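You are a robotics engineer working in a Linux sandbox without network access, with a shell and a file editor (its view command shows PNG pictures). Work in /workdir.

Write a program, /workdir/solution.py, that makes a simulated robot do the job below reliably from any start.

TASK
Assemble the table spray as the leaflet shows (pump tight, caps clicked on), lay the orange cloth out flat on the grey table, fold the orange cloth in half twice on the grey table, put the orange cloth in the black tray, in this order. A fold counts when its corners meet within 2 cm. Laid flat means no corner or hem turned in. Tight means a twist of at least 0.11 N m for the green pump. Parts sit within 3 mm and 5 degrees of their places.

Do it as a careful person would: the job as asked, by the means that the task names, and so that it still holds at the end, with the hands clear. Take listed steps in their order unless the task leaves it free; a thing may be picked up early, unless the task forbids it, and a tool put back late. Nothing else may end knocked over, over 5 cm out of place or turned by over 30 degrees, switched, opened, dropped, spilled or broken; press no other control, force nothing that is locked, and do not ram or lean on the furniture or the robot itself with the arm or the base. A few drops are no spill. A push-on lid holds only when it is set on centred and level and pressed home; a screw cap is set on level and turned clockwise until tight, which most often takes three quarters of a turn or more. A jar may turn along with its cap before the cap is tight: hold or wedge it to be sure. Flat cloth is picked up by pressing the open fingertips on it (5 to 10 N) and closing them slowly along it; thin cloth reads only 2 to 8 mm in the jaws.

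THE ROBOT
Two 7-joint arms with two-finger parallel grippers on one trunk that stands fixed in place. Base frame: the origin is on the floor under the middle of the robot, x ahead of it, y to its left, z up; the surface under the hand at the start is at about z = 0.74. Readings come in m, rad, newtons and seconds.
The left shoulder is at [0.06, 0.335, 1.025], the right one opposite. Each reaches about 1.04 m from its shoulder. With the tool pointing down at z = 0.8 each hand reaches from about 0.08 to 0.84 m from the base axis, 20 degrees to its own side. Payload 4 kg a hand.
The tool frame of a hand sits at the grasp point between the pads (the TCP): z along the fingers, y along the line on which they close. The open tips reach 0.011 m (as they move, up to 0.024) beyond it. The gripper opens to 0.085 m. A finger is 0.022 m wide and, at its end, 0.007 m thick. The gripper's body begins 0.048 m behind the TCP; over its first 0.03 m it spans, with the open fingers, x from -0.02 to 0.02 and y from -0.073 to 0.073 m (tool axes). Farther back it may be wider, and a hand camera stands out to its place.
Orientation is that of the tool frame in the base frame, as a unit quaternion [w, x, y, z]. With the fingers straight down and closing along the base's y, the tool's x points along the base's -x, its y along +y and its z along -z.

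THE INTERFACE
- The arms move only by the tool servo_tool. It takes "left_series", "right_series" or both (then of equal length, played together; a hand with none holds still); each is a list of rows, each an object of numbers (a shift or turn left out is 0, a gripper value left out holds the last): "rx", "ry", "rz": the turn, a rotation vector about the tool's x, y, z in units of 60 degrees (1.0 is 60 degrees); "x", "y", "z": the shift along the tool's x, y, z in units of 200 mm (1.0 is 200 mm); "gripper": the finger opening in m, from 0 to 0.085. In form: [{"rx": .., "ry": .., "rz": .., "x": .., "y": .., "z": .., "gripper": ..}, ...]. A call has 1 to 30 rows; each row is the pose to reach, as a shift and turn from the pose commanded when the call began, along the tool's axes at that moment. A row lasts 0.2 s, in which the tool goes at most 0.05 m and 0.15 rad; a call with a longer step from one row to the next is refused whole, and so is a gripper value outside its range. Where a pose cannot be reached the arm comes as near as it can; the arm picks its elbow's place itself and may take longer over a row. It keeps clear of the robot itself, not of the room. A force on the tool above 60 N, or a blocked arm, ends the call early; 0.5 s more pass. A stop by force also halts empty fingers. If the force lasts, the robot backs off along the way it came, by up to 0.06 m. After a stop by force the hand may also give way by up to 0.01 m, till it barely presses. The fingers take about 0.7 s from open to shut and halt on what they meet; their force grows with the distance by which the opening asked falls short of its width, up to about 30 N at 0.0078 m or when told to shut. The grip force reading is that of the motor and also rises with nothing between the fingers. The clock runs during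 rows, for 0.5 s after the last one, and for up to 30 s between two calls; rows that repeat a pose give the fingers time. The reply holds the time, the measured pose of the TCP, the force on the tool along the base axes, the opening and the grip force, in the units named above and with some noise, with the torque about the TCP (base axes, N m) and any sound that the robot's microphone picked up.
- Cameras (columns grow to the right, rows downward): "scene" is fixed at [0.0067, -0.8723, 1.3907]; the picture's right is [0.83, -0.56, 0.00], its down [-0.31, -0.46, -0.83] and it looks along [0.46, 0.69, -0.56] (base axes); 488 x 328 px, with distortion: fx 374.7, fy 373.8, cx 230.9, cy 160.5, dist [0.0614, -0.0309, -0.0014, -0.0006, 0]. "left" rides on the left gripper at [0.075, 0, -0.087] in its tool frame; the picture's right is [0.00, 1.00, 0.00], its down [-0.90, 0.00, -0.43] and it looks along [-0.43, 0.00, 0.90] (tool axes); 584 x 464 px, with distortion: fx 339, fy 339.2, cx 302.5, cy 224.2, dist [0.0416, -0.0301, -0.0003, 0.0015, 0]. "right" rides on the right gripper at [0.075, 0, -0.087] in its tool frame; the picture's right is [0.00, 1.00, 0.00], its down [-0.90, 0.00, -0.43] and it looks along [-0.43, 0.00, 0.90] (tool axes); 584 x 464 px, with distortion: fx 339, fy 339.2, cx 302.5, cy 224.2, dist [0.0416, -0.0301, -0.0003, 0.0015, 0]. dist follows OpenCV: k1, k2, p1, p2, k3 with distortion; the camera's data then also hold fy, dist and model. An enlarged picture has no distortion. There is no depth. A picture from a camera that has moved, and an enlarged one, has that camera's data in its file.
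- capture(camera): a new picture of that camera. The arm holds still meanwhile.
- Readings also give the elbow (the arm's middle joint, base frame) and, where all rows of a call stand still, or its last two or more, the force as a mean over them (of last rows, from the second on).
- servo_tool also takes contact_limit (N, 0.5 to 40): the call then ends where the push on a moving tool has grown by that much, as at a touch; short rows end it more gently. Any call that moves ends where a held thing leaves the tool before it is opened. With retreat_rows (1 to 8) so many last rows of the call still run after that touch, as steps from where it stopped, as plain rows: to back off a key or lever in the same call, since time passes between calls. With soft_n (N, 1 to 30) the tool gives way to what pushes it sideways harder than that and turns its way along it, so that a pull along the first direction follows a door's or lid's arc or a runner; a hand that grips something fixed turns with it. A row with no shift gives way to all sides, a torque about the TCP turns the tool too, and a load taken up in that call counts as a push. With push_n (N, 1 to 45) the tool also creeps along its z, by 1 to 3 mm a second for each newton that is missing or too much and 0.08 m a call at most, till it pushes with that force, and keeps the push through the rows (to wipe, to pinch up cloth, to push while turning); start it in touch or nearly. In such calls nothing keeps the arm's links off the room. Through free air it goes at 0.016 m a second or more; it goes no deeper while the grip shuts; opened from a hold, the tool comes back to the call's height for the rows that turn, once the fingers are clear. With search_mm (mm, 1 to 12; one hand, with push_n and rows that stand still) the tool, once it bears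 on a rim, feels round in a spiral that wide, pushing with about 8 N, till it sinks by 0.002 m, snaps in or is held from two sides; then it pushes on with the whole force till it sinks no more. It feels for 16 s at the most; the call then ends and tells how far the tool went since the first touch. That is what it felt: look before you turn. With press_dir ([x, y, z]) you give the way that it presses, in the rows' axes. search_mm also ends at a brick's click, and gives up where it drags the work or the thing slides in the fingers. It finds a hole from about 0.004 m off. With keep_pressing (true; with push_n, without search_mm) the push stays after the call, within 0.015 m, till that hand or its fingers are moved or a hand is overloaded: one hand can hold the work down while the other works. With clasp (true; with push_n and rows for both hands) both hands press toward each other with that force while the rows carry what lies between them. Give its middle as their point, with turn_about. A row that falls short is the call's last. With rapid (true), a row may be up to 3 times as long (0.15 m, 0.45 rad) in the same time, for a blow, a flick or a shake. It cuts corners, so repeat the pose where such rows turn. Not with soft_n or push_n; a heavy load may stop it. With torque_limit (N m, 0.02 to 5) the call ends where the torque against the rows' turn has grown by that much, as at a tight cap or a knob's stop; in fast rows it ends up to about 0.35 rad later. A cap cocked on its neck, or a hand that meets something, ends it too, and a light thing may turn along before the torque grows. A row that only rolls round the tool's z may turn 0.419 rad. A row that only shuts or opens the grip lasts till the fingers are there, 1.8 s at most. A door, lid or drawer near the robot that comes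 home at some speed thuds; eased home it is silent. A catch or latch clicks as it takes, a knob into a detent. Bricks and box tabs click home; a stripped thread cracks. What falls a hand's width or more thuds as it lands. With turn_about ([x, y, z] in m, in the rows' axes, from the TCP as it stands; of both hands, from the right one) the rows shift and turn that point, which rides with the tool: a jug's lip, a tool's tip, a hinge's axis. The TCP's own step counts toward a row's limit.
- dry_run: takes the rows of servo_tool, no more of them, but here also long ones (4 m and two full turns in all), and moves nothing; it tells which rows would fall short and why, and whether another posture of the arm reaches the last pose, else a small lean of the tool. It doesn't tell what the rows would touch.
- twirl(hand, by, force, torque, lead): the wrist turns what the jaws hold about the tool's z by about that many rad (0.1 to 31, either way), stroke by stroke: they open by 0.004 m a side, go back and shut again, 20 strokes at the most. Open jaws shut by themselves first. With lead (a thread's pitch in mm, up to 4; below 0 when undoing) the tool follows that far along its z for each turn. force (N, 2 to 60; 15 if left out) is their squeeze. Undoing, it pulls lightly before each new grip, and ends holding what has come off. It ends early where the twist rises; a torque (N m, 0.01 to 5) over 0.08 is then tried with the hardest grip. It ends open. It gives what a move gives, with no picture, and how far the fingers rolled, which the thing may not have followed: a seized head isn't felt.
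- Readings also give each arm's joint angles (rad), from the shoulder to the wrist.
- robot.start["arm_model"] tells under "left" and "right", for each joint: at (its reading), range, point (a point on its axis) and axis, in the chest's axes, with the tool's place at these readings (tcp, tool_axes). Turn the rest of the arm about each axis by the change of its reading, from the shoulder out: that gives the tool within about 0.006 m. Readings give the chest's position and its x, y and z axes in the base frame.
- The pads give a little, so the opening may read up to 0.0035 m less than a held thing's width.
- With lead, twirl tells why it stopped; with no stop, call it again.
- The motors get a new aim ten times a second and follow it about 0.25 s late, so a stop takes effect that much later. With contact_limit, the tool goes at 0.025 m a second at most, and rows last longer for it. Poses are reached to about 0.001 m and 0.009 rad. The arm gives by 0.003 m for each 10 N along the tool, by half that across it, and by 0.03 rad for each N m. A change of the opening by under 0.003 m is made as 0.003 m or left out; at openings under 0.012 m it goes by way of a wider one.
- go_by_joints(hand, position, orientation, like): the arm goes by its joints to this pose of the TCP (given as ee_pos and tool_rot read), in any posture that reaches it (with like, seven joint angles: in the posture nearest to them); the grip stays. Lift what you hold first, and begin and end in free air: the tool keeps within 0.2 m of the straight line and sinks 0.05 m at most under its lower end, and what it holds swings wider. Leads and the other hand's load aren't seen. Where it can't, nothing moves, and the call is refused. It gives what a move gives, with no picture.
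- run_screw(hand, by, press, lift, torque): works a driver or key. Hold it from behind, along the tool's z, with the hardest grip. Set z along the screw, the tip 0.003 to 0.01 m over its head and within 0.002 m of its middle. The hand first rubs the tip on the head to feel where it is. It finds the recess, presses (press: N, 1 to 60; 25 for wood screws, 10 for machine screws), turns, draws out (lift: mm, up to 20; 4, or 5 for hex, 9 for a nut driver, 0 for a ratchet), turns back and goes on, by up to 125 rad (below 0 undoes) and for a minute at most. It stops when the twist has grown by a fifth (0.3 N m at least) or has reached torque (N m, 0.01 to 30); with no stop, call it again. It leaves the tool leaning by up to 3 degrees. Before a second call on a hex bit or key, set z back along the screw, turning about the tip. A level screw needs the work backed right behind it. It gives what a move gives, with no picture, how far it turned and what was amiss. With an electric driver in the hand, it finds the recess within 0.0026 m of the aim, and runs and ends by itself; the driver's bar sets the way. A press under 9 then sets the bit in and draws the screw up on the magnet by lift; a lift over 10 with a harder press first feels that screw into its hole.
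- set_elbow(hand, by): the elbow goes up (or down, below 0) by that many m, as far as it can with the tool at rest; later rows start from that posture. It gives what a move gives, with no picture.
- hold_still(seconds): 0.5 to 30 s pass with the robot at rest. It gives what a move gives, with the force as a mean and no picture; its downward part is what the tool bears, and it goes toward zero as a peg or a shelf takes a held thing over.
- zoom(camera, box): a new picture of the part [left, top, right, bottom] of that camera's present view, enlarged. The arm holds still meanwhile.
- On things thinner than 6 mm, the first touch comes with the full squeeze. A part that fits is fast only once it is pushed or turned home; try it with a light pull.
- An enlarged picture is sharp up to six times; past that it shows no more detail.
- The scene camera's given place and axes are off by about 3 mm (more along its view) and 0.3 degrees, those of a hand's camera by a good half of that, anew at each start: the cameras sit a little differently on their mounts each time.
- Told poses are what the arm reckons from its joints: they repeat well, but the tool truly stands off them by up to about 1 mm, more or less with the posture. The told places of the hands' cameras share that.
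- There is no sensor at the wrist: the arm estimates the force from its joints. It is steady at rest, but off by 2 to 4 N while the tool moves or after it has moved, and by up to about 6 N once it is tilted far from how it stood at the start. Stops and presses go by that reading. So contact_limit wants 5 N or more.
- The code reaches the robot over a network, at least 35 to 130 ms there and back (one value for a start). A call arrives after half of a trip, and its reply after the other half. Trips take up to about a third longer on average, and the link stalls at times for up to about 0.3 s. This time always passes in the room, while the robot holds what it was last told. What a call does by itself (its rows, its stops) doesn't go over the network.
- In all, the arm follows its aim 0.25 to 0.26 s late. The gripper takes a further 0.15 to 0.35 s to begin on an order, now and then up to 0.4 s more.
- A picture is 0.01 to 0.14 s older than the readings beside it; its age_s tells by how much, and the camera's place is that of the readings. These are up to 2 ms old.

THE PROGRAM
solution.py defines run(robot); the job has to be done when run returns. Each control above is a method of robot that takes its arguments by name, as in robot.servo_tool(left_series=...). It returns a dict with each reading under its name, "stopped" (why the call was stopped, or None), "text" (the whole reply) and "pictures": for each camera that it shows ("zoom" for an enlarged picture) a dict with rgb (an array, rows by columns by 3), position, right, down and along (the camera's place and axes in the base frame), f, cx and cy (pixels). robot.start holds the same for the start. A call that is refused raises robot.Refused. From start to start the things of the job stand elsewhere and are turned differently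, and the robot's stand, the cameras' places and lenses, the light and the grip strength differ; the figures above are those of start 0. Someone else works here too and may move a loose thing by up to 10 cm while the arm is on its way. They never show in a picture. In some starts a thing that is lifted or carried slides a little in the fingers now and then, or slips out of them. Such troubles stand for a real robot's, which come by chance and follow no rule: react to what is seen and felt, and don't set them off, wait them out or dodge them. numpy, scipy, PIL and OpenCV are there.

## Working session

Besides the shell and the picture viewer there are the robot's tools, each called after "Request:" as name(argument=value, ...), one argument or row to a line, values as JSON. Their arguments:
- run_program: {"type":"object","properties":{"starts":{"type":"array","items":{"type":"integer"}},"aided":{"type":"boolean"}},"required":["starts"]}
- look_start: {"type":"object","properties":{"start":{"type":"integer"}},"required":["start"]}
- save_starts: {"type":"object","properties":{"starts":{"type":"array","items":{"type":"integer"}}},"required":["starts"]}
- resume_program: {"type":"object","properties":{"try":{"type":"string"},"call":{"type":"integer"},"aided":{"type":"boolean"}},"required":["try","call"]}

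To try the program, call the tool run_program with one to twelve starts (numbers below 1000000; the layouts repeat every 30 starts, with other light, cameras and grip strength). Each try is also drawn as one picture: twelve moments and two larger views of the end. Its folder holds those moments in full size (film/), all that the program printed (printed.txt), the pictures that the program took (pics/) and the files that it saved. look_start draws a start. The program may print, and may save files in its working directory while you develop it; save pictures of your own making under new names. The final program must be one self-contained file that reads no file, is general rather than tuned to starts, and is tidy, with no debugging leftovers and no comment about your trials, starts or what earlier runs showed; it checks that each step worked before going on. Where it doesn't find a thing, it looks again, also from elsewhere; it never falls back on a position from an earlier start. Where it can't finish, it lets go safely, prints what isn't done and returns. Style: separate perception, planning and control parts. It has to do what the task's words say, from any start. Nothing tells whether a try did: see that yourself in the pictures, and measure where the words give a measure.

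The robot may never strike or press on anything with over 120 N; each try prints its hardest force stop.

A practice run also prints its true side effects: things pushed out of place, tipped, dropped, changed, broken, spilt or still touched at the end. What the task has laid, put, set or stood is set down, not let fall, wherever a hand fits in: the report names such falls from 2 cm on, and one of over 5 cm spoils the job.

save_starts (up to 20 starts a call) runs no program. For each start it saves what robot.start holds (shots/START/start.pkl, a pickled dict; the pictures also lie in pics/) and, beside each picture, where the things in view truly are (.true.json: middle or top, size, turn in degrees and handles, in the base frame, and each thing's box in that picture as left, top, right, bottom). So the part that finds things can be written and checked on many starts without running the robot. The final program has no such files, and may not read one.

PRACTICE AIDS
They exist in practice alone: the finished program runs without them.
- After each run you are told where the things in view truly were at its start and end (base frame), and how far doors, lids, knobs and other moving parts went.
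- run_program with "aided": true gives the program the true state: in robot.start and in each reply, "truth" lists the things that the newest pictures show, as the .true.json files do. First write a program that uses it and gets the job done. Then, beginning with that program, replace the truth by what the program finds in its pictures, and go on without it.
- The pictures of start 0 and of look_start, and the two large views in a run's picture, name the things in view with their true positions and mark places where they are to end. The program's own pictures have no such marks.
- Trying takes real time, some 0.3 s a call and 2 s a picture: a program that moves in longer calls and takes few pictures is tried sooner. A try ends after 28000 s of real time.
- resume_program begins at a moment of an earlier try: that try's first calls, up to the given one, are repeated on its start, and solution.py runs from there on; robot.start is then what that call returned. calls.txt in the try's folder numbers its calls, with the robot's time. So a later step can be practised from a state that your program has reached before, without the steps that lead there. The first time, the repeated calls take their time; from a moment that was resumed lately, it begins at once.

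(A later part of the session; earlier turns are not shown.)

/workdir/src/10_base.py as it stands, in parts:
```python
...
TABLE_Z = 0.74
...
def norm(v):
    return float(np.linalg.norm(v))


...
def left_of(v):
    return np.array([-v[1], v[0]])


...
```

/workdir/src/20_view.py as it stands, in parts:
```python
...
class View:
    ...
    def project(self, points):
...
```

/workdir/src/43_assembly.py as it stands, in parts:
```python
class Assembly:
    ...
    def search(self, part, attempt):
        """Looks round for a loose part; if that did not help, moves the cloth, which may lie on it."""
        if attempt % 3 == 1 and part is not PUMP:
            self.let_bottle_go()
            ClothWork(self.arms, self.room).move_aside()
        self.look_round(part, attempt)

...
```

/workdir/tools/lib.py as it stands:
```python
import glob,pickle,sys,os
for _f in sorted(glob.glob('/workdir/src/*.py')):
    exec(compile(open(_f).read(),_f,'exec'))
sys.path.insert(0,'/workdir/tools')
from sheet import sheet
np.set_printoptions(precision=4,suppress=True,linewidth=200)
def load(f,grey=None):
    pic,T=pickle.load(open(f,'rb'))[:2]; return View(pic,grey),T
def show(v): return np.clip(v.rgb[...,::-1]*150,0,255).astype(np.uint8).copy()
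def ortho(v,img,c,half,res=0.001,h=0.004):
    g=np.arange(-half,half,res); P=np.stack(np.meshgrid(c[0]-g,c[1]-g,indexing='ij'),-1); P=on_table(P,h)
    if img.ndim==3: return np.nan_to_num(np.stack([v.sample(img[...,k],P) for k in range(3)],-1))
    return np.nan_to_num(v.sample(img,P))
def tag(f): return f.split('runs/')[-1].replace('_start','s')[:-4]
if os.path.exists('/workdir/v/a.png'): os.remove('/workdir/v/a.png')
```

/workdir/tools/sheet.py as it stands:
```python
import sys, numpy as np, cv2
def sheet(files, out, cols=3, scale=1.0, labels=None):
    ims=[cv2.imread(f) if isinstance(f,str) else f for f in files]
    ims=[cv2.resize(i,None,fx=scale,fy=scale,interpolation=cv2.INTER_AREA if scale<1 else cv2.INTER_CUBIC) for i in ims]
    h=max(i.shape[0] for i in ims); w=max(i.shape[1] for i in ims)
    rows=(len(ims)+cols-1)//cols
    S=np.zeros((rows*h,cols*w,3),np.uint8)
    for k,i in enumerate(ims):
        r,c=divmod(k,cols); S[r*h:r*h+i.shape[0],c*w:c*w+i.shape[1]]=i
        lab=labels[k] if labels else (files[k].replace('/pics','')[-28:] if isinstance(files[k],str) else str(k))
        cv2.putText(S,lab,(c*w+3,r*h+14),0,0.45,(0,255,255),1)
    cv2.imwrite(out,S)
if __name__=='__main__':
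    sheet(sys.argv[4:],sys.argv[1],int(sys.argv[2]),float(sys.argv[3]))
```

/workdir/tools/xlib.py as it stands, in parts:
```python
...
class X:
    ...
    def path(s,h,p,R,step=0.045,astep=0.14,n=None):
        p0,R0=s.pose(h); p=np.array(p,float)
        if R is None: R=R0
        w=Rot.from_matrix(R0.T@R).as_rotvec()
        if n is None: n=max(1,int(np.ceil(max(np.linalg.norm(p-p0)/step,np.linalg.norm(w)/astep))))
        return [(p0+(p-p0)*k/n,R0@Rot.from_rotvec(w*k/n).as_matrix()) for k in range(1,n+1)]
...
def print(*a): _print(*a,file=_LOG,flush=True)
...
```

```bash
cd /workdir && grep -n "PICK spray\|HOOK\|GAP\|GLANCE" runs/034_start113/log.txt | head -24; awk '/PICK spray/{c++} c==1' runs/034_start113/log.txt | head -42 | cut -c1-260
```

```text
27:GLANCE left yellow ring 0.19 0.2 [1, 1]
38:GLANCE right bottle 0.21 0.21 [-2, -2]
46:HOOK above yellow ring rel [0, 0] off 32 tilt 1 | bottle tilt 0
48:HOOK bears yellow ring rel [-1, 0] off 0 tilt 1 | bottle tilt 0
51:HOOK left yellow ring rel [-1, 0] off 0 tilt 0 | bottle tilt 0
52:RAWGAP 0.0037999999999999805 0.0037999999999999805
53:GAP yellow ring True 0.0
57:GLANCE left green pump 0.26 0.26 [-2, 1]
66:HOOK above green pump rel [1, -1] off 105 tilt 1 | bottle tilt 0
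68:HOOK bears green pump rel [0, -1] off 13 tilt 1 | bottle tilt 0
74:HOOK left green pump rel [0, 0] off 0 tilt 0 | bottle tilt 0
75:RAWGAP 0.004599999999999979 0.00359999999999998
76:GAP green pump True 0.0009999999999999992
80:PICK spray button 0.020927403284884852 150.0 0.0
85:GLANCE left spray button 0.3 0.3 [1, -1]
92:PICK spray button 0.021490420982175924 150.0 0.0
121:PICK spray button 0.0118168847730592 120.0 0.0
129:PICK spray button 0.01417179890194318 180.0 0.0
132:GLANCE left spray button 0.24 0.24 [2, 1]
143:GLANCE right green pump 0.27 0.27 [7, 1]
154:HOOK above spray button rel [-69, 149] off -133 tilt 0 | bottle tilt 0
155:HOOK bears spray button rel [-69, 149] off -133 tilt 0 | bottle tilt 0
167:PICK spray button 0.03 120.0 0.0
177:PICK spray button 0.03 120.0 0.0
PICK spray button 0.020927403284884852 150.0 0.0
  [93] 255.4 servo  R [0.4129, -0.5402, 1.0356] y180 l[0. 1.] e[-1, -11, -6] J[-1.4, 0.7, -1.5, 1.6, 0.7, 1.5, -0.1] F[1.0, 1.0, -0.8] o0.0852 g0  
  [94] 259.5 go_by {'hand': 'right', 'position': [0.41, -0.54, 1.04], 'orientation': [0.0, 1.0, -6.123233995736766e-17, 0.0], 'like': [-0.5, 0.35, 0.0, 1.55, 0.0, 1.3, 0.3]} R [0.4101, -0.5395, 1.04] y180 l[-0.  0.] e[3, 7, 1] J[-0.7, 0.3, -0.2, 1.6, 0.0, 1.3,
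  [95] 262.2 servo  L [0.2929, 0.2528, 0.9192] y150 l[-0.  0.] e[-1, -3, 0] J[-0.4, 0.1, -0.7, 2.3, 0.1, 0.8, 0.1] F[0.9, -0.5, 1.9] o0.0423 g0  
  [98] 265.1 servo  L [0.358, 0.2156, 0.8292] y150 l[0. 0.] e[2, 4, -1] J[-0.1, 0.5, -0.6, 2.2, 0.5, 0.6, -0.4] F[0.6, 0.5, 1.4] o0.0363 g0  
GLANCE left spray button 0.3 0.3 [1, -1]
  [100] 268.3 servo {'contact_limit': 7} L [0.3581, 0.2157, 0.7687] y150 l[0. 0.] e[1, 3, -1] J[0.1, 0.6, -0.4, 2.3, 0.7, 0.4, -0.6] F[0.3, 0.1, 1.8] o0.0363 g0  
  [101] 269.2 servo  L [0.3583, 0.2159, 0.7689] y150 l[-0. -0.] e[1, 3, -1] J[0.0, 0.6, -0.4, 2.3, 0.7, 0.4, -0.5] F[0.0, 0.2, 1.0] o0.0363 g0  
  [102] 270.2 servo  L [0.3575, 0.2148, 0.7688] y150 l[-0.  0.] e[1, 3, -1] J[0.1, 0.6, -0.4, 2.3, 0.7, 0.4, -0.5] F[0.3, 0.0, 0.1] o0.0363 g0  
  [103] 271.2 servo  L [0.358, 0.2146, 0.769] y150 l[ 0. -0.] e[1, 3, -1] J[0.1, 0.6, -0.4, 2.3, 0.7, 0.4, -0.5] F[-0.1, -0.7, -0.2] o0.0363 g0  
  [104] 272.5 servo  L [0.358, 0.2146, 0.769] y150 l[ 0. -0.] e[1, 3, -1] J[0.1, 0.6, -0.4, 2.3, 0.7, 0.4, -0.5] F[-0.2, -0.7, -0.1] o0.0 g36  
  [105] 273.7 servo  L [0.3572, 0.2152, 0.7691] y150 l[ 0. -0.] e[1, 3, -1] J[0.1, 0.6, -0.4, 2.3, 0.7, 0.4, -0.5] F[0.2, -0.3, -0.2] o0.036 g0  
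```

```bash
cd /workdir && python3 - <<'E'
import pickle,glob
last=None
for f in sorted(glob.glob('runs/034_start113/*.pkl')):
    T=pickle.load(open(f,'rb'))[1]; t=T.get('spray button')
    if t:
        k=(t['centre'],t['tilt'])
        if k!=last: print(f[-12:],k); last=k
E
sed -n '91,160p' runs/034_start113/log.txt | sed -E 's/ e\[[^]]*\]//; s/\{.hand.*\]\}//' | cut -c1-175 | grep -v "servo  R" | sed -n '8,62p'
```

```text
/003_cap.pkl ([0.358, 0.215, 0.748], 0)
/107_cap.pkl ([0.344, 0.293, 0.748], 0)
/165_cap.pkl ([0.397, 0.249, 1.01], 2)
/169_cap.pkl ([0.409, 0.538, 1.019], 1)
/176_cap.pkl ([0.404, 0.377, 0.756], 0)
  [114] 295.0 servo {'contact_limit': 15} L [0.3705, 0.0111, 0.7722] y0 l[0. 0.] J[0.4, 0.8, -0.7, 1.8, 0.8, 0.8, 1.7] F[1.3, 0.3, 2.3] o0.0399 g0  
  [115] 296.9 servo {'push_n': 5.0} L [0.3704, 0.0112, 0.7697] y0 l[ 0. -0.] J[0.4, 0.8, -0.7, 1.8, 0.8, 0.7, 1.7] F[1.7, 0.0, 4.2] o0.0399 g0  
  [116] 300.1 servo {'push_n': 5.0} L [0.3706, 0.0098, 0.7735] y-0 l[-0. -0.] J[0.3, 0.8, -0.7, 1.8, 0.8, 0.8, 1.7] F[2.1, -1.5, 6.3] o0.0093 g45  
MARK pinched {'jaws': [0.0093]} [[466, 68, 6], [447, -30, 4], [445, -77, 15], [218, 41, 3]] 0.31 0.779
  [117] 306.7 servo  L [0.1553, -0.0359, 1.0622] y0 l[-15.   0.] J[0.4, 0.4, -1.1, 1.5, 0.1, 1.4, 1.7] F[1.5, 0.7, -0.4] o0.0087 g45  
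  [118] 307.6 servo  L [0.157, -0.0364, 1.0634] y0 l[-15.   0.] J[0.4, 0.4, -1.1, 1.5, 0.1, 1.4, 1.7] F[1.1, -0.1, -0.2] o0.0087 g44  
MARK hang {} [[168, 2, 108], [154, -25, 228], [207, -47, 198], [54, -62, 190]] 0.16 1.063
  [119] 312.8 servo  L [0.4698, -0.0353, 0.7778] y0 l[ 0. -0.] J[0.4, 1.0, -0.7, 1.4, 0.7, 1.0, 1.9] F[-0.6, -0.9, 6.6] o0.0087 g45  
  [120] 315.2 servo  L [0.4708, -0.0358, 0.779] y0 l[ 0. -0.] J[0.4, 1.0, -0.7, 1.4, 0.7, 1.0, 1.9] F[1.4, -0.4, 2.2] o0.0549 g0  
  [121] 317.4 servo  L [0.4701, -0.0354, 0.8719] y0 l[ 0. -0.] J[0.3, 0.9, -0.8, 1.4, 0.6, 1.2, 2.0] F[1.1, -0.3, 0.9] o0.0549 g0  
MARK free {} [[335, -14, 1], [457, -9, 9], [503, -48, 2], [292, -38, 4]] 0.32 0.791
  [122] 324.3 servo  L [0.4123, 0.5394, 1.0432] y180 l[0. 0.] J[-0.6, 0.3, -0.0, 1.6, 0.0, 1.3, 0.5] F[1.9, 0.1, 0.6] o0.0549 g0  
  [129] 334.9 servo  L [0.4992, 0.4085, 1.0721] y180 l[20.  0.] J[-0.4, 0.1, -0.2, 1.7, -0.1, 1.0, 0.2] F[-0.8, 0.2, 0.0] o0.0549 g0  
  [131] 337.5 servo  L [0.2989, 0.4313, 1.0716] y180 l[20. -0.] J[-0.6, -0.3, 0.1, 2.1, -0.2, 1.1, 0.7] F[-0.6, 1.3, 1.1] o0.0549 g0  
  [133] 338.9 servo  L [0.4106, 0.5397, 1.0401] y180 l[-0.  0.] J[-0.5, 0.3, 0.0, 1.6, -0.0, 1.3, 0.6] F[-0.1, -0.8, 1.4] o0.0549 g0  
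  [134] 340.2 go_by  L [0.4101, 0.5403, 1.0399] y180 l[-0.  0.] J[-0.6, 0.3, -0.1, 1.6, 0.0, 1.3, 0.5] F[1.1, 0.8, 1.2] o0.0549 g0  
  [135] 342.5 servo  L [0.3193, 0.1999, 1.073] y180 l[20.  0.] J[-0.5, -0.4, -0.7, 2.0, -0.2, 1.1, -0.2] F[0.1, 0.2, 1.0] o0.0549 g0  
  [137] 345.3 servo  L [0.4123, 0.5396, 1.0405] y180 l[ 0. -0.] J[-0.7, 0.3, -0.2, 1.6, 0.0, 1.3, 0.5] F[0.2, 1.5, -0.2] o0.0549 g0  
  [138] 346.1 go_by  L [0.4098, 0.5402, 1.04] y180 l[ 0. -0.] J[-0.7, 0.3, -0.2, 1.6, 0.0, 1.3, 0.5] F[0.3, 1.1, 0.3] o0.0549 g0  
  [139] 348.9 servo  L [0.5089, 0.1995, 1.0716] y180 l[20.  0.] J[0.0, 0.2, -0.4, 1.7, 0.3, 1.0, -0.5] F[1.5, 1.8, 0.5] o0.0549 g0  
PICK spray button 0.0118168847730592 120.0 0.0
  [141] 354.6 servo  L [0.1586, 0.1769, 0.9201] y120 l[-0. -0.] J[0.1, -0.1, -0.7, 2.4, -0.1, 0.8, 0.3] F[1.6, 0.1, 0.9] o0.0549 g0  
  [143] 358.6 servo  L [0.4103, 0.5388, 1.0417] y180 l[-0.  0.] J[-0.3, 0.2, 0.3, 1.6, -0.1, 1.3, 0.6] F[1.1, 0.1, 1.3] o0.0549 g0  
  [144] 361.2 go_by  L [0.4105, 0.54, 1.0402] y180 l[-0.  0.] J[-0.7, 0.3, -0.2, 1.6, 0.1, 1.3, 0.5] F[1.2, -0.1, 1.8] o0.0549 g0  
  [145] 363.0 servo  L [0.5994, 0.4606, 1.0736] y180 l[20. -0.] J[-0.5, 0.4, -0.2, 1.4, -0.0, 1.1, 0.3] F[-0.2, 0.7, 1.0] o0.0549 g0  
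  [147] 364.6 servo  L [0.3979, 0.4806, 1.0716] y180 l[21.  0.] J[-0.7, -0.1, -0.1, 1.9, -0.2, 1.0, 0.7] F[0.1, 1.6, 0.9] o0.0549 g0  
  [149] 367.2 servo  L [0.4202, 0.2501, 1.0716] y180 l[20.  0.] J[-0.5, -0.1, -0.7, 1.9, 0.0, 1.0, -0.2] F[-1.1, 0.7, 0.1] o0.0549 g0  
  [151] 369.5 servo  L [0.6085, 0.249, 1.0735] y180 l[20.  0.] J[-0.3, 0.4, -0.7, 1.4, 0.4, 1.1, -0.5] F[0.0, -0.1, 0.8] o0.0549 g0  
PICK spray button 0.01417179890194318 180.0 0.0
  [153] 374.9 servo  L [0.2723, 0.2919, 0.9193] y180 l[ 0. -0.] J[-0.6, -0.0, -0.8, 2.3, -0.0, 0.8, -0.1] F[0.9, 1.0, 2.0] o0.0549 g0  
  [156] 377.8 servo  L [0.3435, 0.2937, 0.8281] y180 l[-0. -0.] J[-0.3, 0.4, -0.6, 2.3, 0.5, 0.5, -0.6] F[1.6, 0.1, 0.4] o0.0357 g0  
GLANCE left spray button 0.24 0.24 [2, 1]
  [158] 380.9 servo {'contact_limit': 7} L [0.3434, 0.2926, 0.7692] y180 l[0. 0.] J[-0.1, 0.6, -0.3, 2.4, 0.7, 0.3, -0.8] F[0.9, -0.9, 0.5] o0.0357 g0  
  [159] 381.9 servo  L [0.3443, 0.2941, 0.7695] y180 l[-0. -0.] J[-0.1, 0.6, -0.4, 2.4, 0.7, 0.3, -0.8] F[1.4, 0.1, 1.3] o0.0357 g0  
  [160] 382.8 servo  L [0.3436, 0.2931, 0.7683] y180 l[0. 0.] J[-0.1, 0.6, -0.3, 2.4, 0.7, 0.3, -0.8] F[1.2, 0.0, 1.2] o0.0357 g0  
  [161] 383.8 servo  L [0.3448, 0.2926, 0.7696] y180 l[-0. -0.] J[-0.1, 0.6, -0.4, 2.4, 0.7, 0.3, -0.8] F[0.8, 0.7, 0.5] o0.0357 g0  
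  [162] 385.1 servo  L [0.3444, 0.2921, 0.7694] y180 l[-0. -0.] J[-0.1, 0.6, -0.4, 2.4, 0.7, 0.3, -0.8] F[0.5, 0.7, 0.3] o0.0159 g45  
  [163] 385.9 servo  L [0.3428, 0.2932, 0.7788] y180 l[0. 0.] J[-0.2, 0.5, -0.4, 2.4, 0.7, 0.3, -0.8] F[0.8, 1.1, 0.1] o0.0159 g45  
  [164] 389.0 servo  L [0.3989, 0.2486, 1.0312] y165 l[-0. -0.] J[-0.5, 0.2, -0.9, 1.8, 0.2, 1.3, -0.2] F[1.1, 0.5, 0.4] o0.0159 g45  
HOLD 0.015696342661020494 7.999999999999998 74.00000000000001
  [167] 392.0 servo  L [0.4106, 0.5389, 1.0399] y180 l[ 0. -0.] J[-1.0, 0.3, -0.7, 1.6, 0.2, 1.3, 0.3] F[0.2, -0.1, -0.7] o0.0159 g45  
GLANCE right green pump 0.27 0.27 [7, 1]
  [170] 405.0 servo {'contact_limit': 12} R [0.4602, 0.2269, 0.7966] y188 l[73. 10.] J[1.4, 1.2, 0.1, 1.5, 1.7, 1.1, -2.7] F[1.5, -1.6, -1.5] o0.0852 g0  
  [172] 409.5 servo  L [0.4011, 0.3194, 1.0319] y169 l[-0.  1.] J[-0.7, 0.2, -0.9, 1.8, 0.2, 1.3, -0.0] F[0.3, 0.9, 1.0] o0.0 g36 r 6 (left hand): the held thing left the tool
  [173] 411.0 servo  L [0.4101, 0.5409, 1.0398] y180 l[-0. -0.] J[-1.0, 0.3, -0.7, 1.6, 0.2, 1.3, 0.3] F[1.0, 1.4, 1.0] o0.0 g36  
  [174] 413.8 go_by  L [0.4097, 0.5398, 1.0396] y180 l[ 0. -0.] J[-0.7, 0.3, -0.2, 1.6, 0.0, 1.3, 0.5] F[1.3, 0.3, 1.5] o0.0 g36  
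  [175] 416.1 servo  L [0.3983, 0.2484, 1.0306] y165 l[-0.  0.] J[-0.2, 0.1, -0.5, 1.8, 0.1, 1.2, -0.1] F[1.2, 0.0, 2.0] o0.0 g36  
  [178] 418.6 servo  L [0.4718, 0.2282, 0.9246] y165 l[-0. -0.] J[-0.1, 0.4, -0.4, 1.8, 0.2, 1.0, -0.2] F[0.8, -1.0, 0.1] o0.0 g36  
  [179] 419.6 servo  L [0.4724, 0.2291, 0.9246] y165 l[0. 0.] J[-0.1, 0.4, -0.4, 1.8, 0.2, 1.0, -0.2] F[1.3, -0.3, 0.5] o0.0 g36  
  [180] 420.6 servo  L [0.4729, 0.2293, 0.9256] y165 l[-0.  0.] J[-0.1, 0.4, -0.4, 1.7, 0.2, 1.0, -0.2] F[1.8, 0.1, 1.1] o0.0 g36  
  [181] 421.5 servo  L [0.4719, 0.2283, 0.9245] y165 l[ 0. -0.] J[-0.1, 0.4, -0.4, 1.8, 0.2, 1.0, -0.2] F[1.7, 0.7, 1.3] o0.0 g36  
HOOK above spray button rel [-69, 149] off -133 tilt 0 | bottle tilt 0
HOOK bears spray button rel [-69, 149] off -133 tilt 0 | bottle tilt 0
  [182] 422.7 servo  L [0.4719, 0.2283, 0.9245] y165 l[ 0. -0.] J[-0.1, 0.4, -0.4, 1.8, 0.2, 1.0, -0.2] F[1.7, 0.6, 1.4] o0.036 g0  
  [183] 426.2 servo  L [0.4105, 0.5396, 1.0404] y180 l[-0.  0.] J[-0.7, 0.3, -0.2, 1.6, 0.1, 1.3, 0.5] F[1.8, 0.9, 0.3] o0.036 g0  
```

```bash
cd /workdir && grep -n "PICK spray\|GLANCE\|FAILED" runs/034_start113/log.txt | tail -9; cat > tools/t30.py <<'E'
exec(open('/workdir/tools/lib.py').read())
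ims=[]; lab=[]
for f in sorted(glob.glob('runs/034_start113/*.pkl')):
    n=int(os.path.basename(f)[:3])
    if not 183<n<215: continue
    v,T=load(f,pickle.load(open(f,'rb'))[2]); p=v.project([[0.404,0.377,0.764]])[0].astype(int)
    if not (70<p[0]<510 and 70<p[1]<390): continue
    im=show(v)[p[1]-70:p[1]+70,p[0]-70:p[0]+70]; ims.append(cv2.resize(im,None,fx=2,fy=2)); lab.append(str(n))
sheet(ims[:8],'/workdir/v/a.png',4,1.0,lab)
E
python3 tools/t30.py
```

```text
167:PICK spray button 0.03 120.0 0.0
177:PICK spray button 0.03 120.0 0.0
208:PICK spray button 0.010567317266262921 120.0 0.0
216:PICK spray button 0.02505579801175356 90.0 12.0
226:PICK spray button -0.022387713003833652 315.0 -12.0
256:PICK spray button 0.01230553679263724 120.0 0.0
266:PICK spray button -0.03496718368566168 15.0 -12.0
274:PICK spray button -0.039999999999999966 165.0 0.0
303:FAILED Traceback (most recent call last):
```

View /workdir/v/a.png

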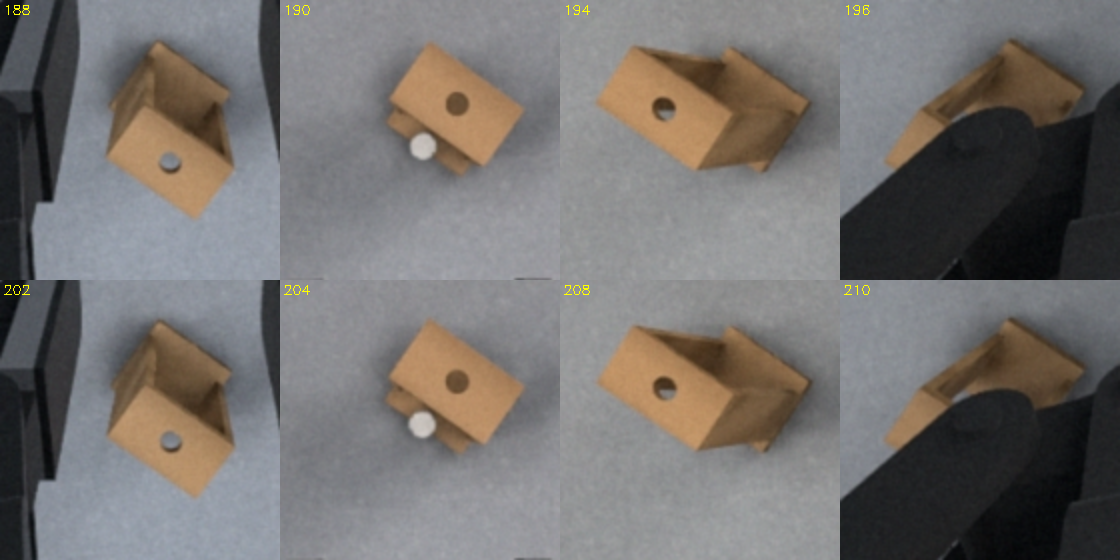

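```bash
cd /workdir && grep -c "left the tool" runs/0[123]*/log.txt | grep -v ":0"; grep -h "left the tool" runs/034*/log.txt runs/024*/log.txt| sed -E 's/ e\[[^]]*\]//g; s/ J\[[^]]*\]//g' | cut -c1-230; echo; grep "out of reach" runs/034_*/log.txt | grep -v set_e | sed -E 's/ F\[[^]]*\]//g; s/runs.034_start//; s/log.txt://' | cut -c1-420
```

```text
runs/014_start11/log.txt:1
runs/015_start5/log.txt:1
runs/024_start61/log.txt:2
runs/024_start71/log.txt:3
runs/034_start101/log.txt:1
runs/034_start113/log.txt:1
runs/034_start99/log.txt:2
  [381] 1000.4 servo  L [0.3482, 0.1529, 0.8575] y188 l[14.  1.] F[-1.1, -1.4, -2.2] o0.004 g39 R [0.5347, 0.1512, 0.8552] y135 l[0. 0.] F[-0.9, 1.8, 0.5] o0.0 g22 r 4 (right hand): the held thing left the tool; the commanded pose
  [172] 409.5 servo  L [0.4011, 0.3194, 1.0319] y169 l[-0.  1.] F[0.3, 0.9, 1.0] o0.0 g36 r 6 (left hand): the held thing left the tool; the commanded pose is now the measured one {'heard': 'thud'}
  [407] 1029.6 servo  L [0.3545, 0.1457, 0.8513] y207 l[-11. -10.] F[1.9, -0.4, -2.4] o0.0084 g21 R [0.2477, 0.0495, 0.8521] y256 l[11. 10.] F[-1.8, 0.1, 1.9] o0.0 g17 r 4 (right hand): the held thing left the tool; the commanded 
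  [469] 1214.2 servo {'push_n': 7.0} L [0.3456, 0.1006, 0.7668] y129 l[12. -9.] F[0.4, -1.1, 0.3] o0.0192 g0 R [0.4516, 0.0176, 0.7713] y204 l[-12.  10.] F[-1.7, -2.1, 3.5] o0.02 g1 r 5 (right hand): the held thing left the tool; 
  [239] 560.1 servo {'contact_limit': 5} L [0.3615, 0.0647, 1.1039] y270 l[  0. -12.] F[-0.9, 0.3, 1.7] o0.0 g12 R [0.3618, -0.156, 1.1035] y270 l[ 0. 12.] F[-0.9, -0.3, -1.8] o0.0036 g30 r 4 (left hand): the held thing left the t
  [259] 616.9 servo {'contact_limit': 5} L [0.3621, 0.1481, 1.1054] y90 l[  0. -12.] F[-1.7, 1.2, 1.2] o0.0 g1 R [0.3623, 0.0062, 1.1043] y90 l[-0. 12.] F[-0.1, -0.3, -1.9] o0.0044 g30 r 4 (left hand): the held thing left the tool
  [271] 644.1 servo {'push_n': 10.0} L [0.4225, 0.2509, 0.7934] y92 l[-1.  0.] F[1.8, 0.5, 3.7] o0.0409 g1 R [0.4325, -0.012, 0.7645] y92 l[-0. -0.] F[-0.6, -0.6, 2.7] o0.04 g0 r 4 (left hand): the held thing left the tool; the co
  [432] 1085.8 servo {'push_n': 7} L [0.5764, 0.262, 0.7665] y180 l[-14.  -2.] F[-0.9, -1.4, -0.4] o0.0216 g0 R [0.3511, 0.2471, 0.7737] y187 l[-15.  -1.] F[-2.3, -0.4, 1.1] o0.0328 g13 r 2 (right hand): the held thing left the to
  [473] 1201.4 servo  L [0.557, 0.2528, 0.7745] y182 l[ 0. -0.] F[-0.7, 1.1, -1.0] o0.0049 g6 R [0.3917, 0.246, 0.7841] y186 l[15.  0.] F[0.3, -1.7, -0.7] o0.0328 g14 r 3 (right hand): the held thing left the tool; the commanded p

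102/    raise Trouble("the cloth is out of reach")
102/<run_path>.Trouble: the cloth is out of reach
107/  [182] 403.0 servo  L [0.4129, -0.1004, 1.0219] y180 l[14. -0.] e[7, 4, -1] J[0.7, 0.6, -0.6, 1.3, 0.5, 1.3, -1.3] o0.0396 g0 R [0.6351, -0.1329, 1.0204] y182 l[0. 0.] e[-1, 3, 0] J[0.4, 0.8, 0.1, 0.8, -0.1, 1.6, -0.3] o0.0404 g0  {'left hand out of reach, approached as far as the arm can': 'row 16 (row 16: the arm would meet the other arm; short by 0.036 m and 0.017 rad)'}
107/  [184] 405.7 servo  L [0.413, -0.1049, 1.0215] y180 l[14.  0.] e[6, 3, -1] J[0.8, 0.6, -0.4, 1.3, 0.5, 1.3, -1.2] o0.0396 g0 R [0.6365, -0.1322, 1.0194] y182 l[-0. -0.] e[0, 1, 0] J[0.3, 0.8, -0.1, 0.8, 0.1, 1.6, -0.3] o0.0404 g0  {'left hand out of reach, approached as far as the arm can': 'row 1 (row 1: the arm would meet the other arm; short by 0.031 m and 0.017 rad)'}
115/  [459] 1050.6 servo  L [0.4487, -0.1013, 1.0221] y179 l[14.  0.] e[6, 4, -1] J[0.7, 0.6, -0.5, 1.2, 0.5, 1.3, -1.2] o0.0405 g0 R [0.659, -0.1443, 1.0268] y179 l[ 1. -0.] e[-1, 3, 0] J[0.3, 0.8, 0.1, 0.7, -0.1, 1.6, -0.3] o0.0395 g0  {'left hand out of reach, approached as far as the arm can': 'row 16 (row 16: the arm would meet the other arm; short by 0.005 m and 0.0 rad)'}
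115/  [461] 1052.9 servo  L [0.4487, -0.1028, 1.0219] y179 l[14.  0.] e[6, 4, -1] J[0.7, 0.6, -0.5, 1.2, 0.5, 1.3, -1.2] o0.0405 g0 R [0.6649, -0.1477, 1.023] y179 l[ 0. -0.] e[-1, 2, 0] J[0.3, 0.9, 0.0, 0.6, -0.0, 1.7, -0.3] o0.0395 g0  {'left hand out of reach, approached as far as the arm can': 'row 1 (row 1: the arm would meet the other arm; short by 0.024 m and 0.0 rad)'}
115/  [466] 1069.1 servo  L [0.4522, -0.1457, 1.0216] y179 l[15.  0.] e[6, 3, -1] J[0.8, 0.7, -0.5, 1.0, 0.5, 1.4, -1.2] o0.0405 g0 R [0.6685, -0.1505, 1.0206] y179 l[ 0. -0.] e[0, -1, 0] J[0.2, 0.9, -0.2, 0.6, 0.2, 1.7, -0.4] o0.0395 g0  {'left hand out of reach, approached as far as the arm can': 'row 16 (row 16: the arm would meet the other arm; short by 0.005 m and 0.0 rad)'}
118/  [163] 340.0 servo  L [0.4849, -0.1464, 1.0202] y188 l[14.  1.] e[4, 2, 0] J[0.8, 0.8, -0.3, 0.9, 0.5, 1.4, -1.2] o0.04 g0 R [0.7265, -0.1685, 1.0206] y181 l[15.  1.] e[1, -1, 0] J[0.1, 0.8, -0.3, 0.8, 0.3, 1.3, -0.4] o0.04 g0  {'left hand out of reach, approached as far as the arm can': 'row 17 (row 17: the arm would meet the other arm; short by 0.04 m and 0.017 rad)'}
118/  [164] 341.6 servo  L [0.4856, -0.1465, 1.021] y188 l[14.  1.] e[4, 2, 0] J[0.8, 0.8, -0.3, 0.9, 0.5, 1.4, -1.2] o0.04 g0 R [0.727, -0.1678, 1.0199] y181 l[15.  1.] e[1, -1, 0] J[0.1, 0.8, -0.3, 0.8, 0.3, 1.3, -0.4] o0.04 g0  {'left hand out of reach, approached as far as the arm can': 'row 1 (row 1: the arm would meet the other arm; short by 0.039 m and 0.017 rad)'}
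118/  [169] 357.2 servo  L [0.4879, -0.1513, 1.0218] y188 l[14.  1.] e[4, 3, 0] J[0.8, 0.8, -0.4, 0.8, 0.5, 1.5, -1.2] o0.04 g0 R [0.7272, -0.1704, 1.0199] y181 l[15.  1.] e[1, -2, 0] J[0.1, 0.8, -0.4, 0.8, 0.3, 1.3, -0.4] o0.04 g0  {'left hand out of reach, approached as far as the arm can': 'row 17 (row 17: the arm would meet the other arm; short by 0.035 m and 0.017 rad)'}
118/  [170] 359.2 servo  L [0.4876, -0.1527, 1.0222] y188 l[14.  1.] e[4, 3, 0] J[0.8, 0.8, -0.4, 0.8, 0.5, 1.5, -1.2] o0.04 g0 R [0.7257, -0.1675, 1.0199] y181 l[15.  1.] e[1, -3, -1] J[0.1, 0.8, -0.5, 0.8, 0.4, 1.3, -0.4] o0.04 g0  {'left hand out of reach, approached as far as the arm can': 'row 1 (row 1: the arm would meet the other arm; short by 0.034 m and 0.017 rad)'}
118/  [175] 372.2 servo  L [0.4862, -0.1649, 1.0201] y188 l[15.  1.] e[4, 3, 0] J[0.8, 0.8, -0.4, 0.8, 0.5, 1.5, -1.3] o0.04 g0 R [0.7258, -0.17, 1.0201] y181 l[15.  1.] e[1, -3, -1] J[0.1, 0.8, -0.5, 0.8, 0.4, 1.3, -0.4] o0.04 g0  {'left hand out of reach, approached as far as the arm can': 'row 18 (row 18: the arm would meet the other arm; short by 0.022 m and 0.017 rad)'}
118/  [177] 373.9 servo  L [0.4856, -0.1662, 1.0203] y188 l[15.  1.] e[4, 3, 0] J[0.8, 0.8, -0.4, 0.8, 0.5, 1.5, -1.3] o0.04 g0 R [0.7261, -0.1691, 1.0201] y181 l[15.  1.] e[1, -3, -1] J[0.1, 0.8, -0.5, 0.8, 0.4, 1.3, -0.4] o0.04 g0  {'left hand out of reach, approached as far as the arm can': 'row 1 (row 1: the arm would meet the other arm; short by 0.02 m and 0.017 rad)'}
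118/  [182] 391.3 servo  L [0.4826, -0.1539, 1.0231] y188 l[14.  1.] e[5, 3, 0] J[0.8, 0.8, -0.4, 0.9, 0.5, 1.5, -1.3] o0.04 g0 R [0.7268, -0.1707, 1.0225] y181 l[15.  1.] e[1, -2, 0] J[0.1, 0.8, -0.4, 0.8, 0.3, 1.3, -0.4] o0.04 g0  {'left hand out of reach, approached as far as the arm can': 'row 17 (row 17: the arm would meet the other arm; short by 0.034 m and 0.017 rad)'}
118/  [185] 395.4 servo  L [0.4826, -0.1539, 1.023] y188 l[14.  1.] e[3, 2, 0] J[0.9, 0.8, -0.2, 0.9, 0.4, 1.4, -1.2] o0.04 g0 R [0.7259, -0.1682, 1.0197] y181 l[15.  1.] e[1, -3, -1] J[0.1, 0.8, -0.5, 0.8, 0.4, 1.3, -0.4] o0.04 g0  {'left hand out of reach, approached as far as the arm can': 'row 1 (row 1: the arm would meet the other arm; short by 0.034 m and 0.017 rad)'}
118/  [190] 407.5 servo  L [0.4737, -0.1653, 1.0197] y193 l[14.  1.] e[3, 1, 0] J[0.9, 0.8, -0.2, 0.8, 0.4, 1.4, -1.3] o0.04 g0 R [0.7255, -0.1696, 1.0198] y181 l[15.  1.] e[1, -3, -1] J[0.1, 0.8, -0.5, 0.8, 0.4, 1.3, -0.4] o0.0403 g0  {'left hand out of reach, approached as far as the arm can': 'row 18 (row 18: the arm would meet the other arm; short by 0.026 m and 0.017 rad)'}
118/  [192] 409.1 servo  L [0.4736, -0.1655, 1.0204] y193 l[14.  1.] e[3, 2, 0] J[0.9, 0.8, -0.2, 0.8, 0.4, 1.4, -1.3] o0.04 g0 R [0.7259, -0.1688, 1.0204] y181 l[15.  2.] e[1, -3, -1] J[0.1, 0.8, -0.5, 0.8, 0.4, 1.3, -0.4] o0.0403 g0  {'left hand out of reach, approached as far as the arm can': 'row 1 (row 1: the arm would meet the other arm; short by 0.026 m and 0.017 rad)'}
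118/  [197] 426.1 servo  L [0.4683, -0.1539, 1.0222] y193 l[14.  1.] e[5, 3, 0] J[0.8, 0.8, -0.4, 0.9, 0.5, 1.4, -1.4] o0.04 g0 R [0.7264, -0.1712, 1.0202] y181 l[15.  1.] e[1, -1, 0] J[0.1, 0.8, -0.3, 0.8, 0.3, 1.3, -0.4] o0.0403 g0  {'left hand out of reach, approached as far as the arm can': 'row 18 (row 18: the arm would meet the other arm; short by 0.038 m and 0.017 rad)'}
118/  [199] 429.3 servo  L [0.4684, -0.1538, 1.0222] y193 l[14.  1.] e[3, 2, 0] J[0.9, 0.7, -0.2, 0.9, 0.4, 1.4, -1.3] o0.04 g0 R [0.726, -0.1677, 1.0187] y181 l[15.  1.] e[1, -3, -1] J[0.1, 0.8, -0.5, 0.8, 0.4, 1.3, -0.4] o0.0403 g0  {'left hand out of reach, approached as far as the arm can': 'row 1 (row 1: the arm would meet the other arm; short by 0.038 m and 0.017 rad)'}
```

```bash
cd /workdir && grep -h TURNPLAN runs/034_start118/log.txt runs/034_start115/log.txt | tr '\n' ';'; echo; for d in runs/034_*; do grep -B2 "go_by" $d/log.txt | grep -v "go_by\|^--" | awk 'NR%2==1' | grep -o "[LR] \[[^]]*\] y[-0-9]* \|J\[[^]]*\]" | tr '\n' ' ' | sed 's/ \([LR]\) \[/\n\1 [/g' ; echo; done | python3 -c "
import sys,re,collections
c=collections.Counter()
for l in sys.stdin:
    m=re.search(r'J(\[.*?\])',l)
    if not m: continue
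    J=eval(m.group(1)); c[(l[0],)+tuple(k for k,t in (('J1',abs(J[0])>2),('J2',J[1]<=-0.1),('J3',abs(J[2])>2),('J5',abs(J[4])>2),('J6',J[5]<=-0.1)) if t)]+=1
print(c)"; tail -22 runs/034_start102/log.txt | cut -c1-200 | head -12
```

```text
TURNPLAN 5 [-0.9992  0.0398] ['left', 'right'];TURNPLAN -29 [-0.0132 -0.9999] ['right'];TURNPLAN -28 [-0.0128 -0.9999] ['right'];TURNPLAN 5 [ 1.     -0.0053] ['left', 'right'];TURNPLAN 5 [-0.0287 -0.9996] ['right'];TURNPLAN 5 [-1.     -0.0056] ['left', 'right'];TURNPLAN -21 [ 0.0089 -1.    ] ['right'];TURNPLAN -20 [ 0.01 -1.  ] ['right'];TURNPLAN 5 [-0.9994  0.0332] ['left', 'right'];TURNPLAN -6 [-0.0177 -0.9998] ['right'];TURNPLAN -5 [-0.0099 -1.    ] ['right'];TURNPLAN 5 [ 0.9999 -0.015 ] ['left', 'right'];TURNPLAN 0 [-0.0427 -0.9991] ['right'];
Counter({('L', 'J2'): 53, ('R',): 22, ('L',): 18, ('R', 'J2'): 13, ('R', 'J5'): 3, ('L', 'J1', 'J2'): 1, ('L', 'J3'): 1})
  [402] 998.2 servo  R [0.5504, -0.3279, 0.7728] y185 l[0. 0.] e[0, -6, -3] J[-0.4, 0.9, -0.6, 1.7, 0.7, 0.8, -0.5] F[-0.3, 2.4, 3.8] o0.0403 g2  
  [403] 1000.5 servo  R [0.5495, -0.3286, 0.8663] y185 l[ 0. -0.] e[1, -6, -2] J[-0.4, 0.7, -0.7, 1.6, 0.6, 1.0, -0.4] F[-1.1, 0.0, 0.1] o0.0399 g0  
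MARK free {} [[468, -200, 5], [476, -201, 20], [469, -192, 9], [470, -199, 8]] 0.26 0.769
  [404] 1002.9 servo  R [0.4935, -0.2639, 0.9564] y180 l[15.  0.] e[1, -2, -1] J[-0.4, 0.3, -0.8, 1.9, 0.5, 0.8, -0.6] F[0.2, 0.9, -0.3] o0.0848 g0  
SEEN st sides [148, 152, 143, 146] gaps [0, 2, 2, 2] area 0.0217 hem 0.50 113 True tc 3 | true [8, 11, 7, 2] 0.26
ERRS 11 [5, 1] 1002.9
FAILED Traceback (most recent call last):
  File "solution.py", line 1967, in run
    cycles(arms,room,np.random.default_rng(int(abs(robot.start['left_ee_pos'][0]*1e4)+room.cloth.area*1e7)))
    ~~~~~~^^^^^^^^^^^^^^^^^^^^^^^^^^^^^^^^^^^^^^^^^^^^^^^^^^^^^^^^^^^^^^^^^^^^^^^^^^^^^^^^^^^^^^^^^^^^^^^^^^
  File "solution.py", line 1945, in cycles
    CTX.update(stage='undo'); W.shake_out()
```

```bash
cd /workdir && cat > tools/t31.py <<'E'
exec(open('/workdir/tools/lib.py').read())
import json
mm=lambda a: np.round(np.array(a)*1000).astype(int).tolist()
for d in sys.argv[1:]:
    R=[json.loads(l) for l in open(d+'/data.jsonl')]
    for i,r in enumerate(R):
        if r['tag'] not in('seenf1','seenf2') or r.get('way') is None: continue
        C=np.array(r['C']); way=np.array(r['way']); k=r['knack']; s=f"{d[-2:]} {r['tag'][4:]} w{k['opening']} p{k['press']} l{k['lean']} t{k['taut']} d{k['drag']}"
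        if r['tag']=='seenf1':
            o=np.argsort(C[:,1]); s+=f" way{way[0]:+.0f}"
            for pr in (o[:2],o[2:]):
                lo,up=sorted(pr,key=lambda i:C[i,2]); s+=f" | lag {mm((C[up]-C[lo])[:2]@-way):3d} y {mm(C[up,1]-C[lo,1]):3d} z {mm(C[[lo,up],2]-TABLE_Z)}"
        else:
            o=np.argsort(C[:,2]); dd=C[o,:2]-C[o[0],:2]; s+=f" max {mm(max(norm(a-b) for a in dd for b in dd))} lag {mm(dd@-way)} side {mm(dd@left_of(way))} z {mm(C[o,2]-TABLE_Z)}"
        print(s)
E
python3 tools/t31.py runs/024_* runs/023_* | sort -k2,2 -k3,3; cat tools/t13.py
```

```text
60 f1 w0.04 p10.0 l0.0 t0.002 d0.08 way+1 | lag   5 y   1 z [1, 1] | lag   7 y   1 z [1, 2]
62 f1 w0.04 p10.0 l0.0 t0.0 d0.055 way+1 | lag   6 y  10 z [8, 8] | lag   6 y -12 z [1, 2]
66 f1 w0.04 p10.0 l0.0 t0.002 d0.055 way+1 | lag   4 y  -6 z [1, 7] | lag  -9 y   6 z [1, 1]
68 f1 w0.04 p10.0 l0.0 t0.002 d0.055 way+1 | lag  -6 y  -1 z [3, 4] | lag   6 y  -1 z [1, 9]
71 f1 w0.04 p10.0 l0.0 t0.002 d0.055 way+1 | lag 259 y -11 z [1, 9] | lag 291 y -17 z [2, 17]
72 f1 w0.04 p10.0 l0.0 t0.002 d0.055 way+1 | lag  -5 y  -4 z [1, 11] | lag   3 y  -7 z [1, 14]
61 f1 w0.055 p10.0 l0.0 t0.0 d0.055 way+1 | lag   8 y   6 z [2, 4] | lag  10 y   6 z [10, 10]
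62 f1 w0.055 p10.0 l0.0 t0.0 d0.08 way+1 | lag   3 y   7 z [1, 3] | lag   1 y   2 z [1, 7]
65 f1 w0.055 p10.0 l0.0 t0.002 d0.08 way+1 | lag   9 y  -3 z [8, 11] | lag  -6 y   1 z [1, 1]
66 f1 w0.055 p10.0 l0.0 t0.0 d0.055 way+1 | lag   1 y   4 z [1, 5] | lag   3 y  -3 z [7, 12]
67 f1 w0.055 p10.0 l0.0 t0.0 d0.08 way-1 | lag   1 y  -1 z [1, 3] | lag  11 y  -5 z [13, 21]
67 f1 w0.055 p10.0 l0.0 t0.002 d0.08 way+1 | lag   1 y   3 z [1, 13] | lag   3 y   0 z [1, 6]
68 f1 w0.055 p10.0 l0.0 t0.0 d0.055 way+1 | lag   1 y  -2 z [1, 7] | lag   2 y  -2 z [3, 4]
69 f1 w0.055 p10.0 l0.0 t0.0 d0.055 way+1 | lag   5 y   3 z [1, 1] | lag   3 y   4 z [3, 5]
70 f1 w0.055 p10.0 l0.0 t0.002 d0.08 way+1 | lag   4 y  -3 z [4, 7] | lag  -8 y   3 z [1, 1]
70 f1 w0.055 p10.0 l0.0 t0.002 d0.08 way+1 | lag  -5 y  -3 z [1, 6] | lag   3 y  -6 z [1, 3]
66 f2 w0.055 p12.0 l0.0 t0.0 d0.055 max 24 lag [0, -22, -11, -13] side [0, -10, -14, -3] z [1, 1, 1, 3]
67 f2 w0.055 p18.0 l0.0 t0.0 d0.055 max 34 lag [0, -27, 5, 7] side [0, -6, 2, -1] z [1, 1, 3, 8]
69 f2 w0.055 p12.0 l0.0 t0.0 d0.055 max 32 lag [0, -28, 2, 4] side [0, -8, 0, -3] z [3, 5, 6, 8]
72 f2 w0.055 p18.0 l0.0 t0.0 d0.055 max 29 lag [0, 28, 15, 23] side [0, 9, 2, 7] z [1, 1, 4, 17]
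60 f2 w0.07 p18.0 l0.0 t0.0 d0.055 max 12 lag [0, 10, 10, 5] side [0, 5, 7, -2] z [4, 7, 9, 9]
61 f2 w0.07 p18.0 l35.0 t0.0 d0.055 max 16 lag [0, 13, 10, 1] side [0, -3, 7, 7] z [1, 3, 15, 16]
62 f2 w0.07 p18.0 l0.0 t0.0 d0.055 max 37 lag [0, -34, -20, -18] side [0, -15, -12, -15] z [2, 2, 3, 11]
62 f2 w0.07 p18.0 l35.0 t0.0 d0.055 max 19 lag [0, -13, 4, -11] side [0, 0, 8, -1] z [1, 1, 5, 7]
65 f2 w0.07 p18.0 l35.0 t0.0 d0.055 max 19 lag [0, 15, 7, 17] side [0, 8, 0, 8] z [1, 3, 4, 5]
66 f2 w0.07 p12.0 l35.0 t0.0 d0.055 max 54 lag [0, 40, 0, -3] side [0, 30, -1, -3] z [3, 6, 9, 17]
67 f2 w0.07 p12.0 l0.0 t0.0 d0.055 max 25 lag [0, 18, 20, 8] side [0, -6, -16, -6] z [3, 5, 6, 13]
68 f2 w0.07 p12.0 l0.0 t0.0 d0.055 max 21 lag [0, -16, 3, 2] side [0, 2, 11, 6] z [1, 1, 4, 12]
68 f2 w0.07 p12.0 l35.0 t0.0 d0.055 max 42 lag [0, 35, 27, 13] side [0, 23, 18, 6] z [1, 2, 5, 6]
70 f2 w0.07 p12.0 l35.0 t0.0 d0.055 max 17 lag [0, -2, 11, 14] side [0, -6, -1, 1] z [3, 7, 8, 9]
70 f2 w0.07 p18.0 l0.0 t0.0 d0.055 max 17 lag [0, 8, 8, 10] side [0, 7, 9, 14] z [1, 1, 4, 5]
exec(open('/workdir/tools/lib.py').read())
import json
ims=[]
for d in sys.argv[2:]:
    for l in open(d+'/data.jsonl'):
        r=json.loads(l)
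        if r['tag'] in sys.argv[1].split(','):
            v,T=load(glob.glob(f"{d}/{r['n']:03d}_*.pkl")[0]); v=load(glob.glob(f"{d}/{r['n']:03d}_*.pkl")[0],pickle.load(open(glob.glob(f"{d}/{r['n']:03d}_*.pkl")[0],'rb'))[2])[0]
            C=np.array(r['C']); c=np.mean(r['quad'],0); half=0.11 if r['area']<0.03 else 0.19
            im=ortho(v,np.clip(v.rgb[...,::-1]*150,0,255),c,half,half/190,0.008).astype(np.uint8).copy()
            for k,p in enumerate(C):
                q=((c-p[:2])+half)/(half/190); cv2.circle(im,(int(q[1]),int(q[0])),2,[(255,0,0),(0,160,0),(0,0,0),(255,255,255)][k],-1)
            cv2.putText(im,f"{d[-7:]} {r['n']} {r['stage']}",(3,14),0,0.45,(0,255,255),1); ims.append(im[:380,:380])
sheet(ims,'/workdir/v/a.png',4,1.0,['']*len(ims))
```

```bash
cd /workdir; python3 tools/t13.py seenf2 runs/034_start101 runs/034_start107 runs/034_start110 runs/034_start95 runs/034_start96 && python3 -c "
import cv2; a=cv2.imread('/workdir/v/a.png'); cv2.imwrite('/workdir/v/a.png',a[:1140])"
```

```text
(no output)
```

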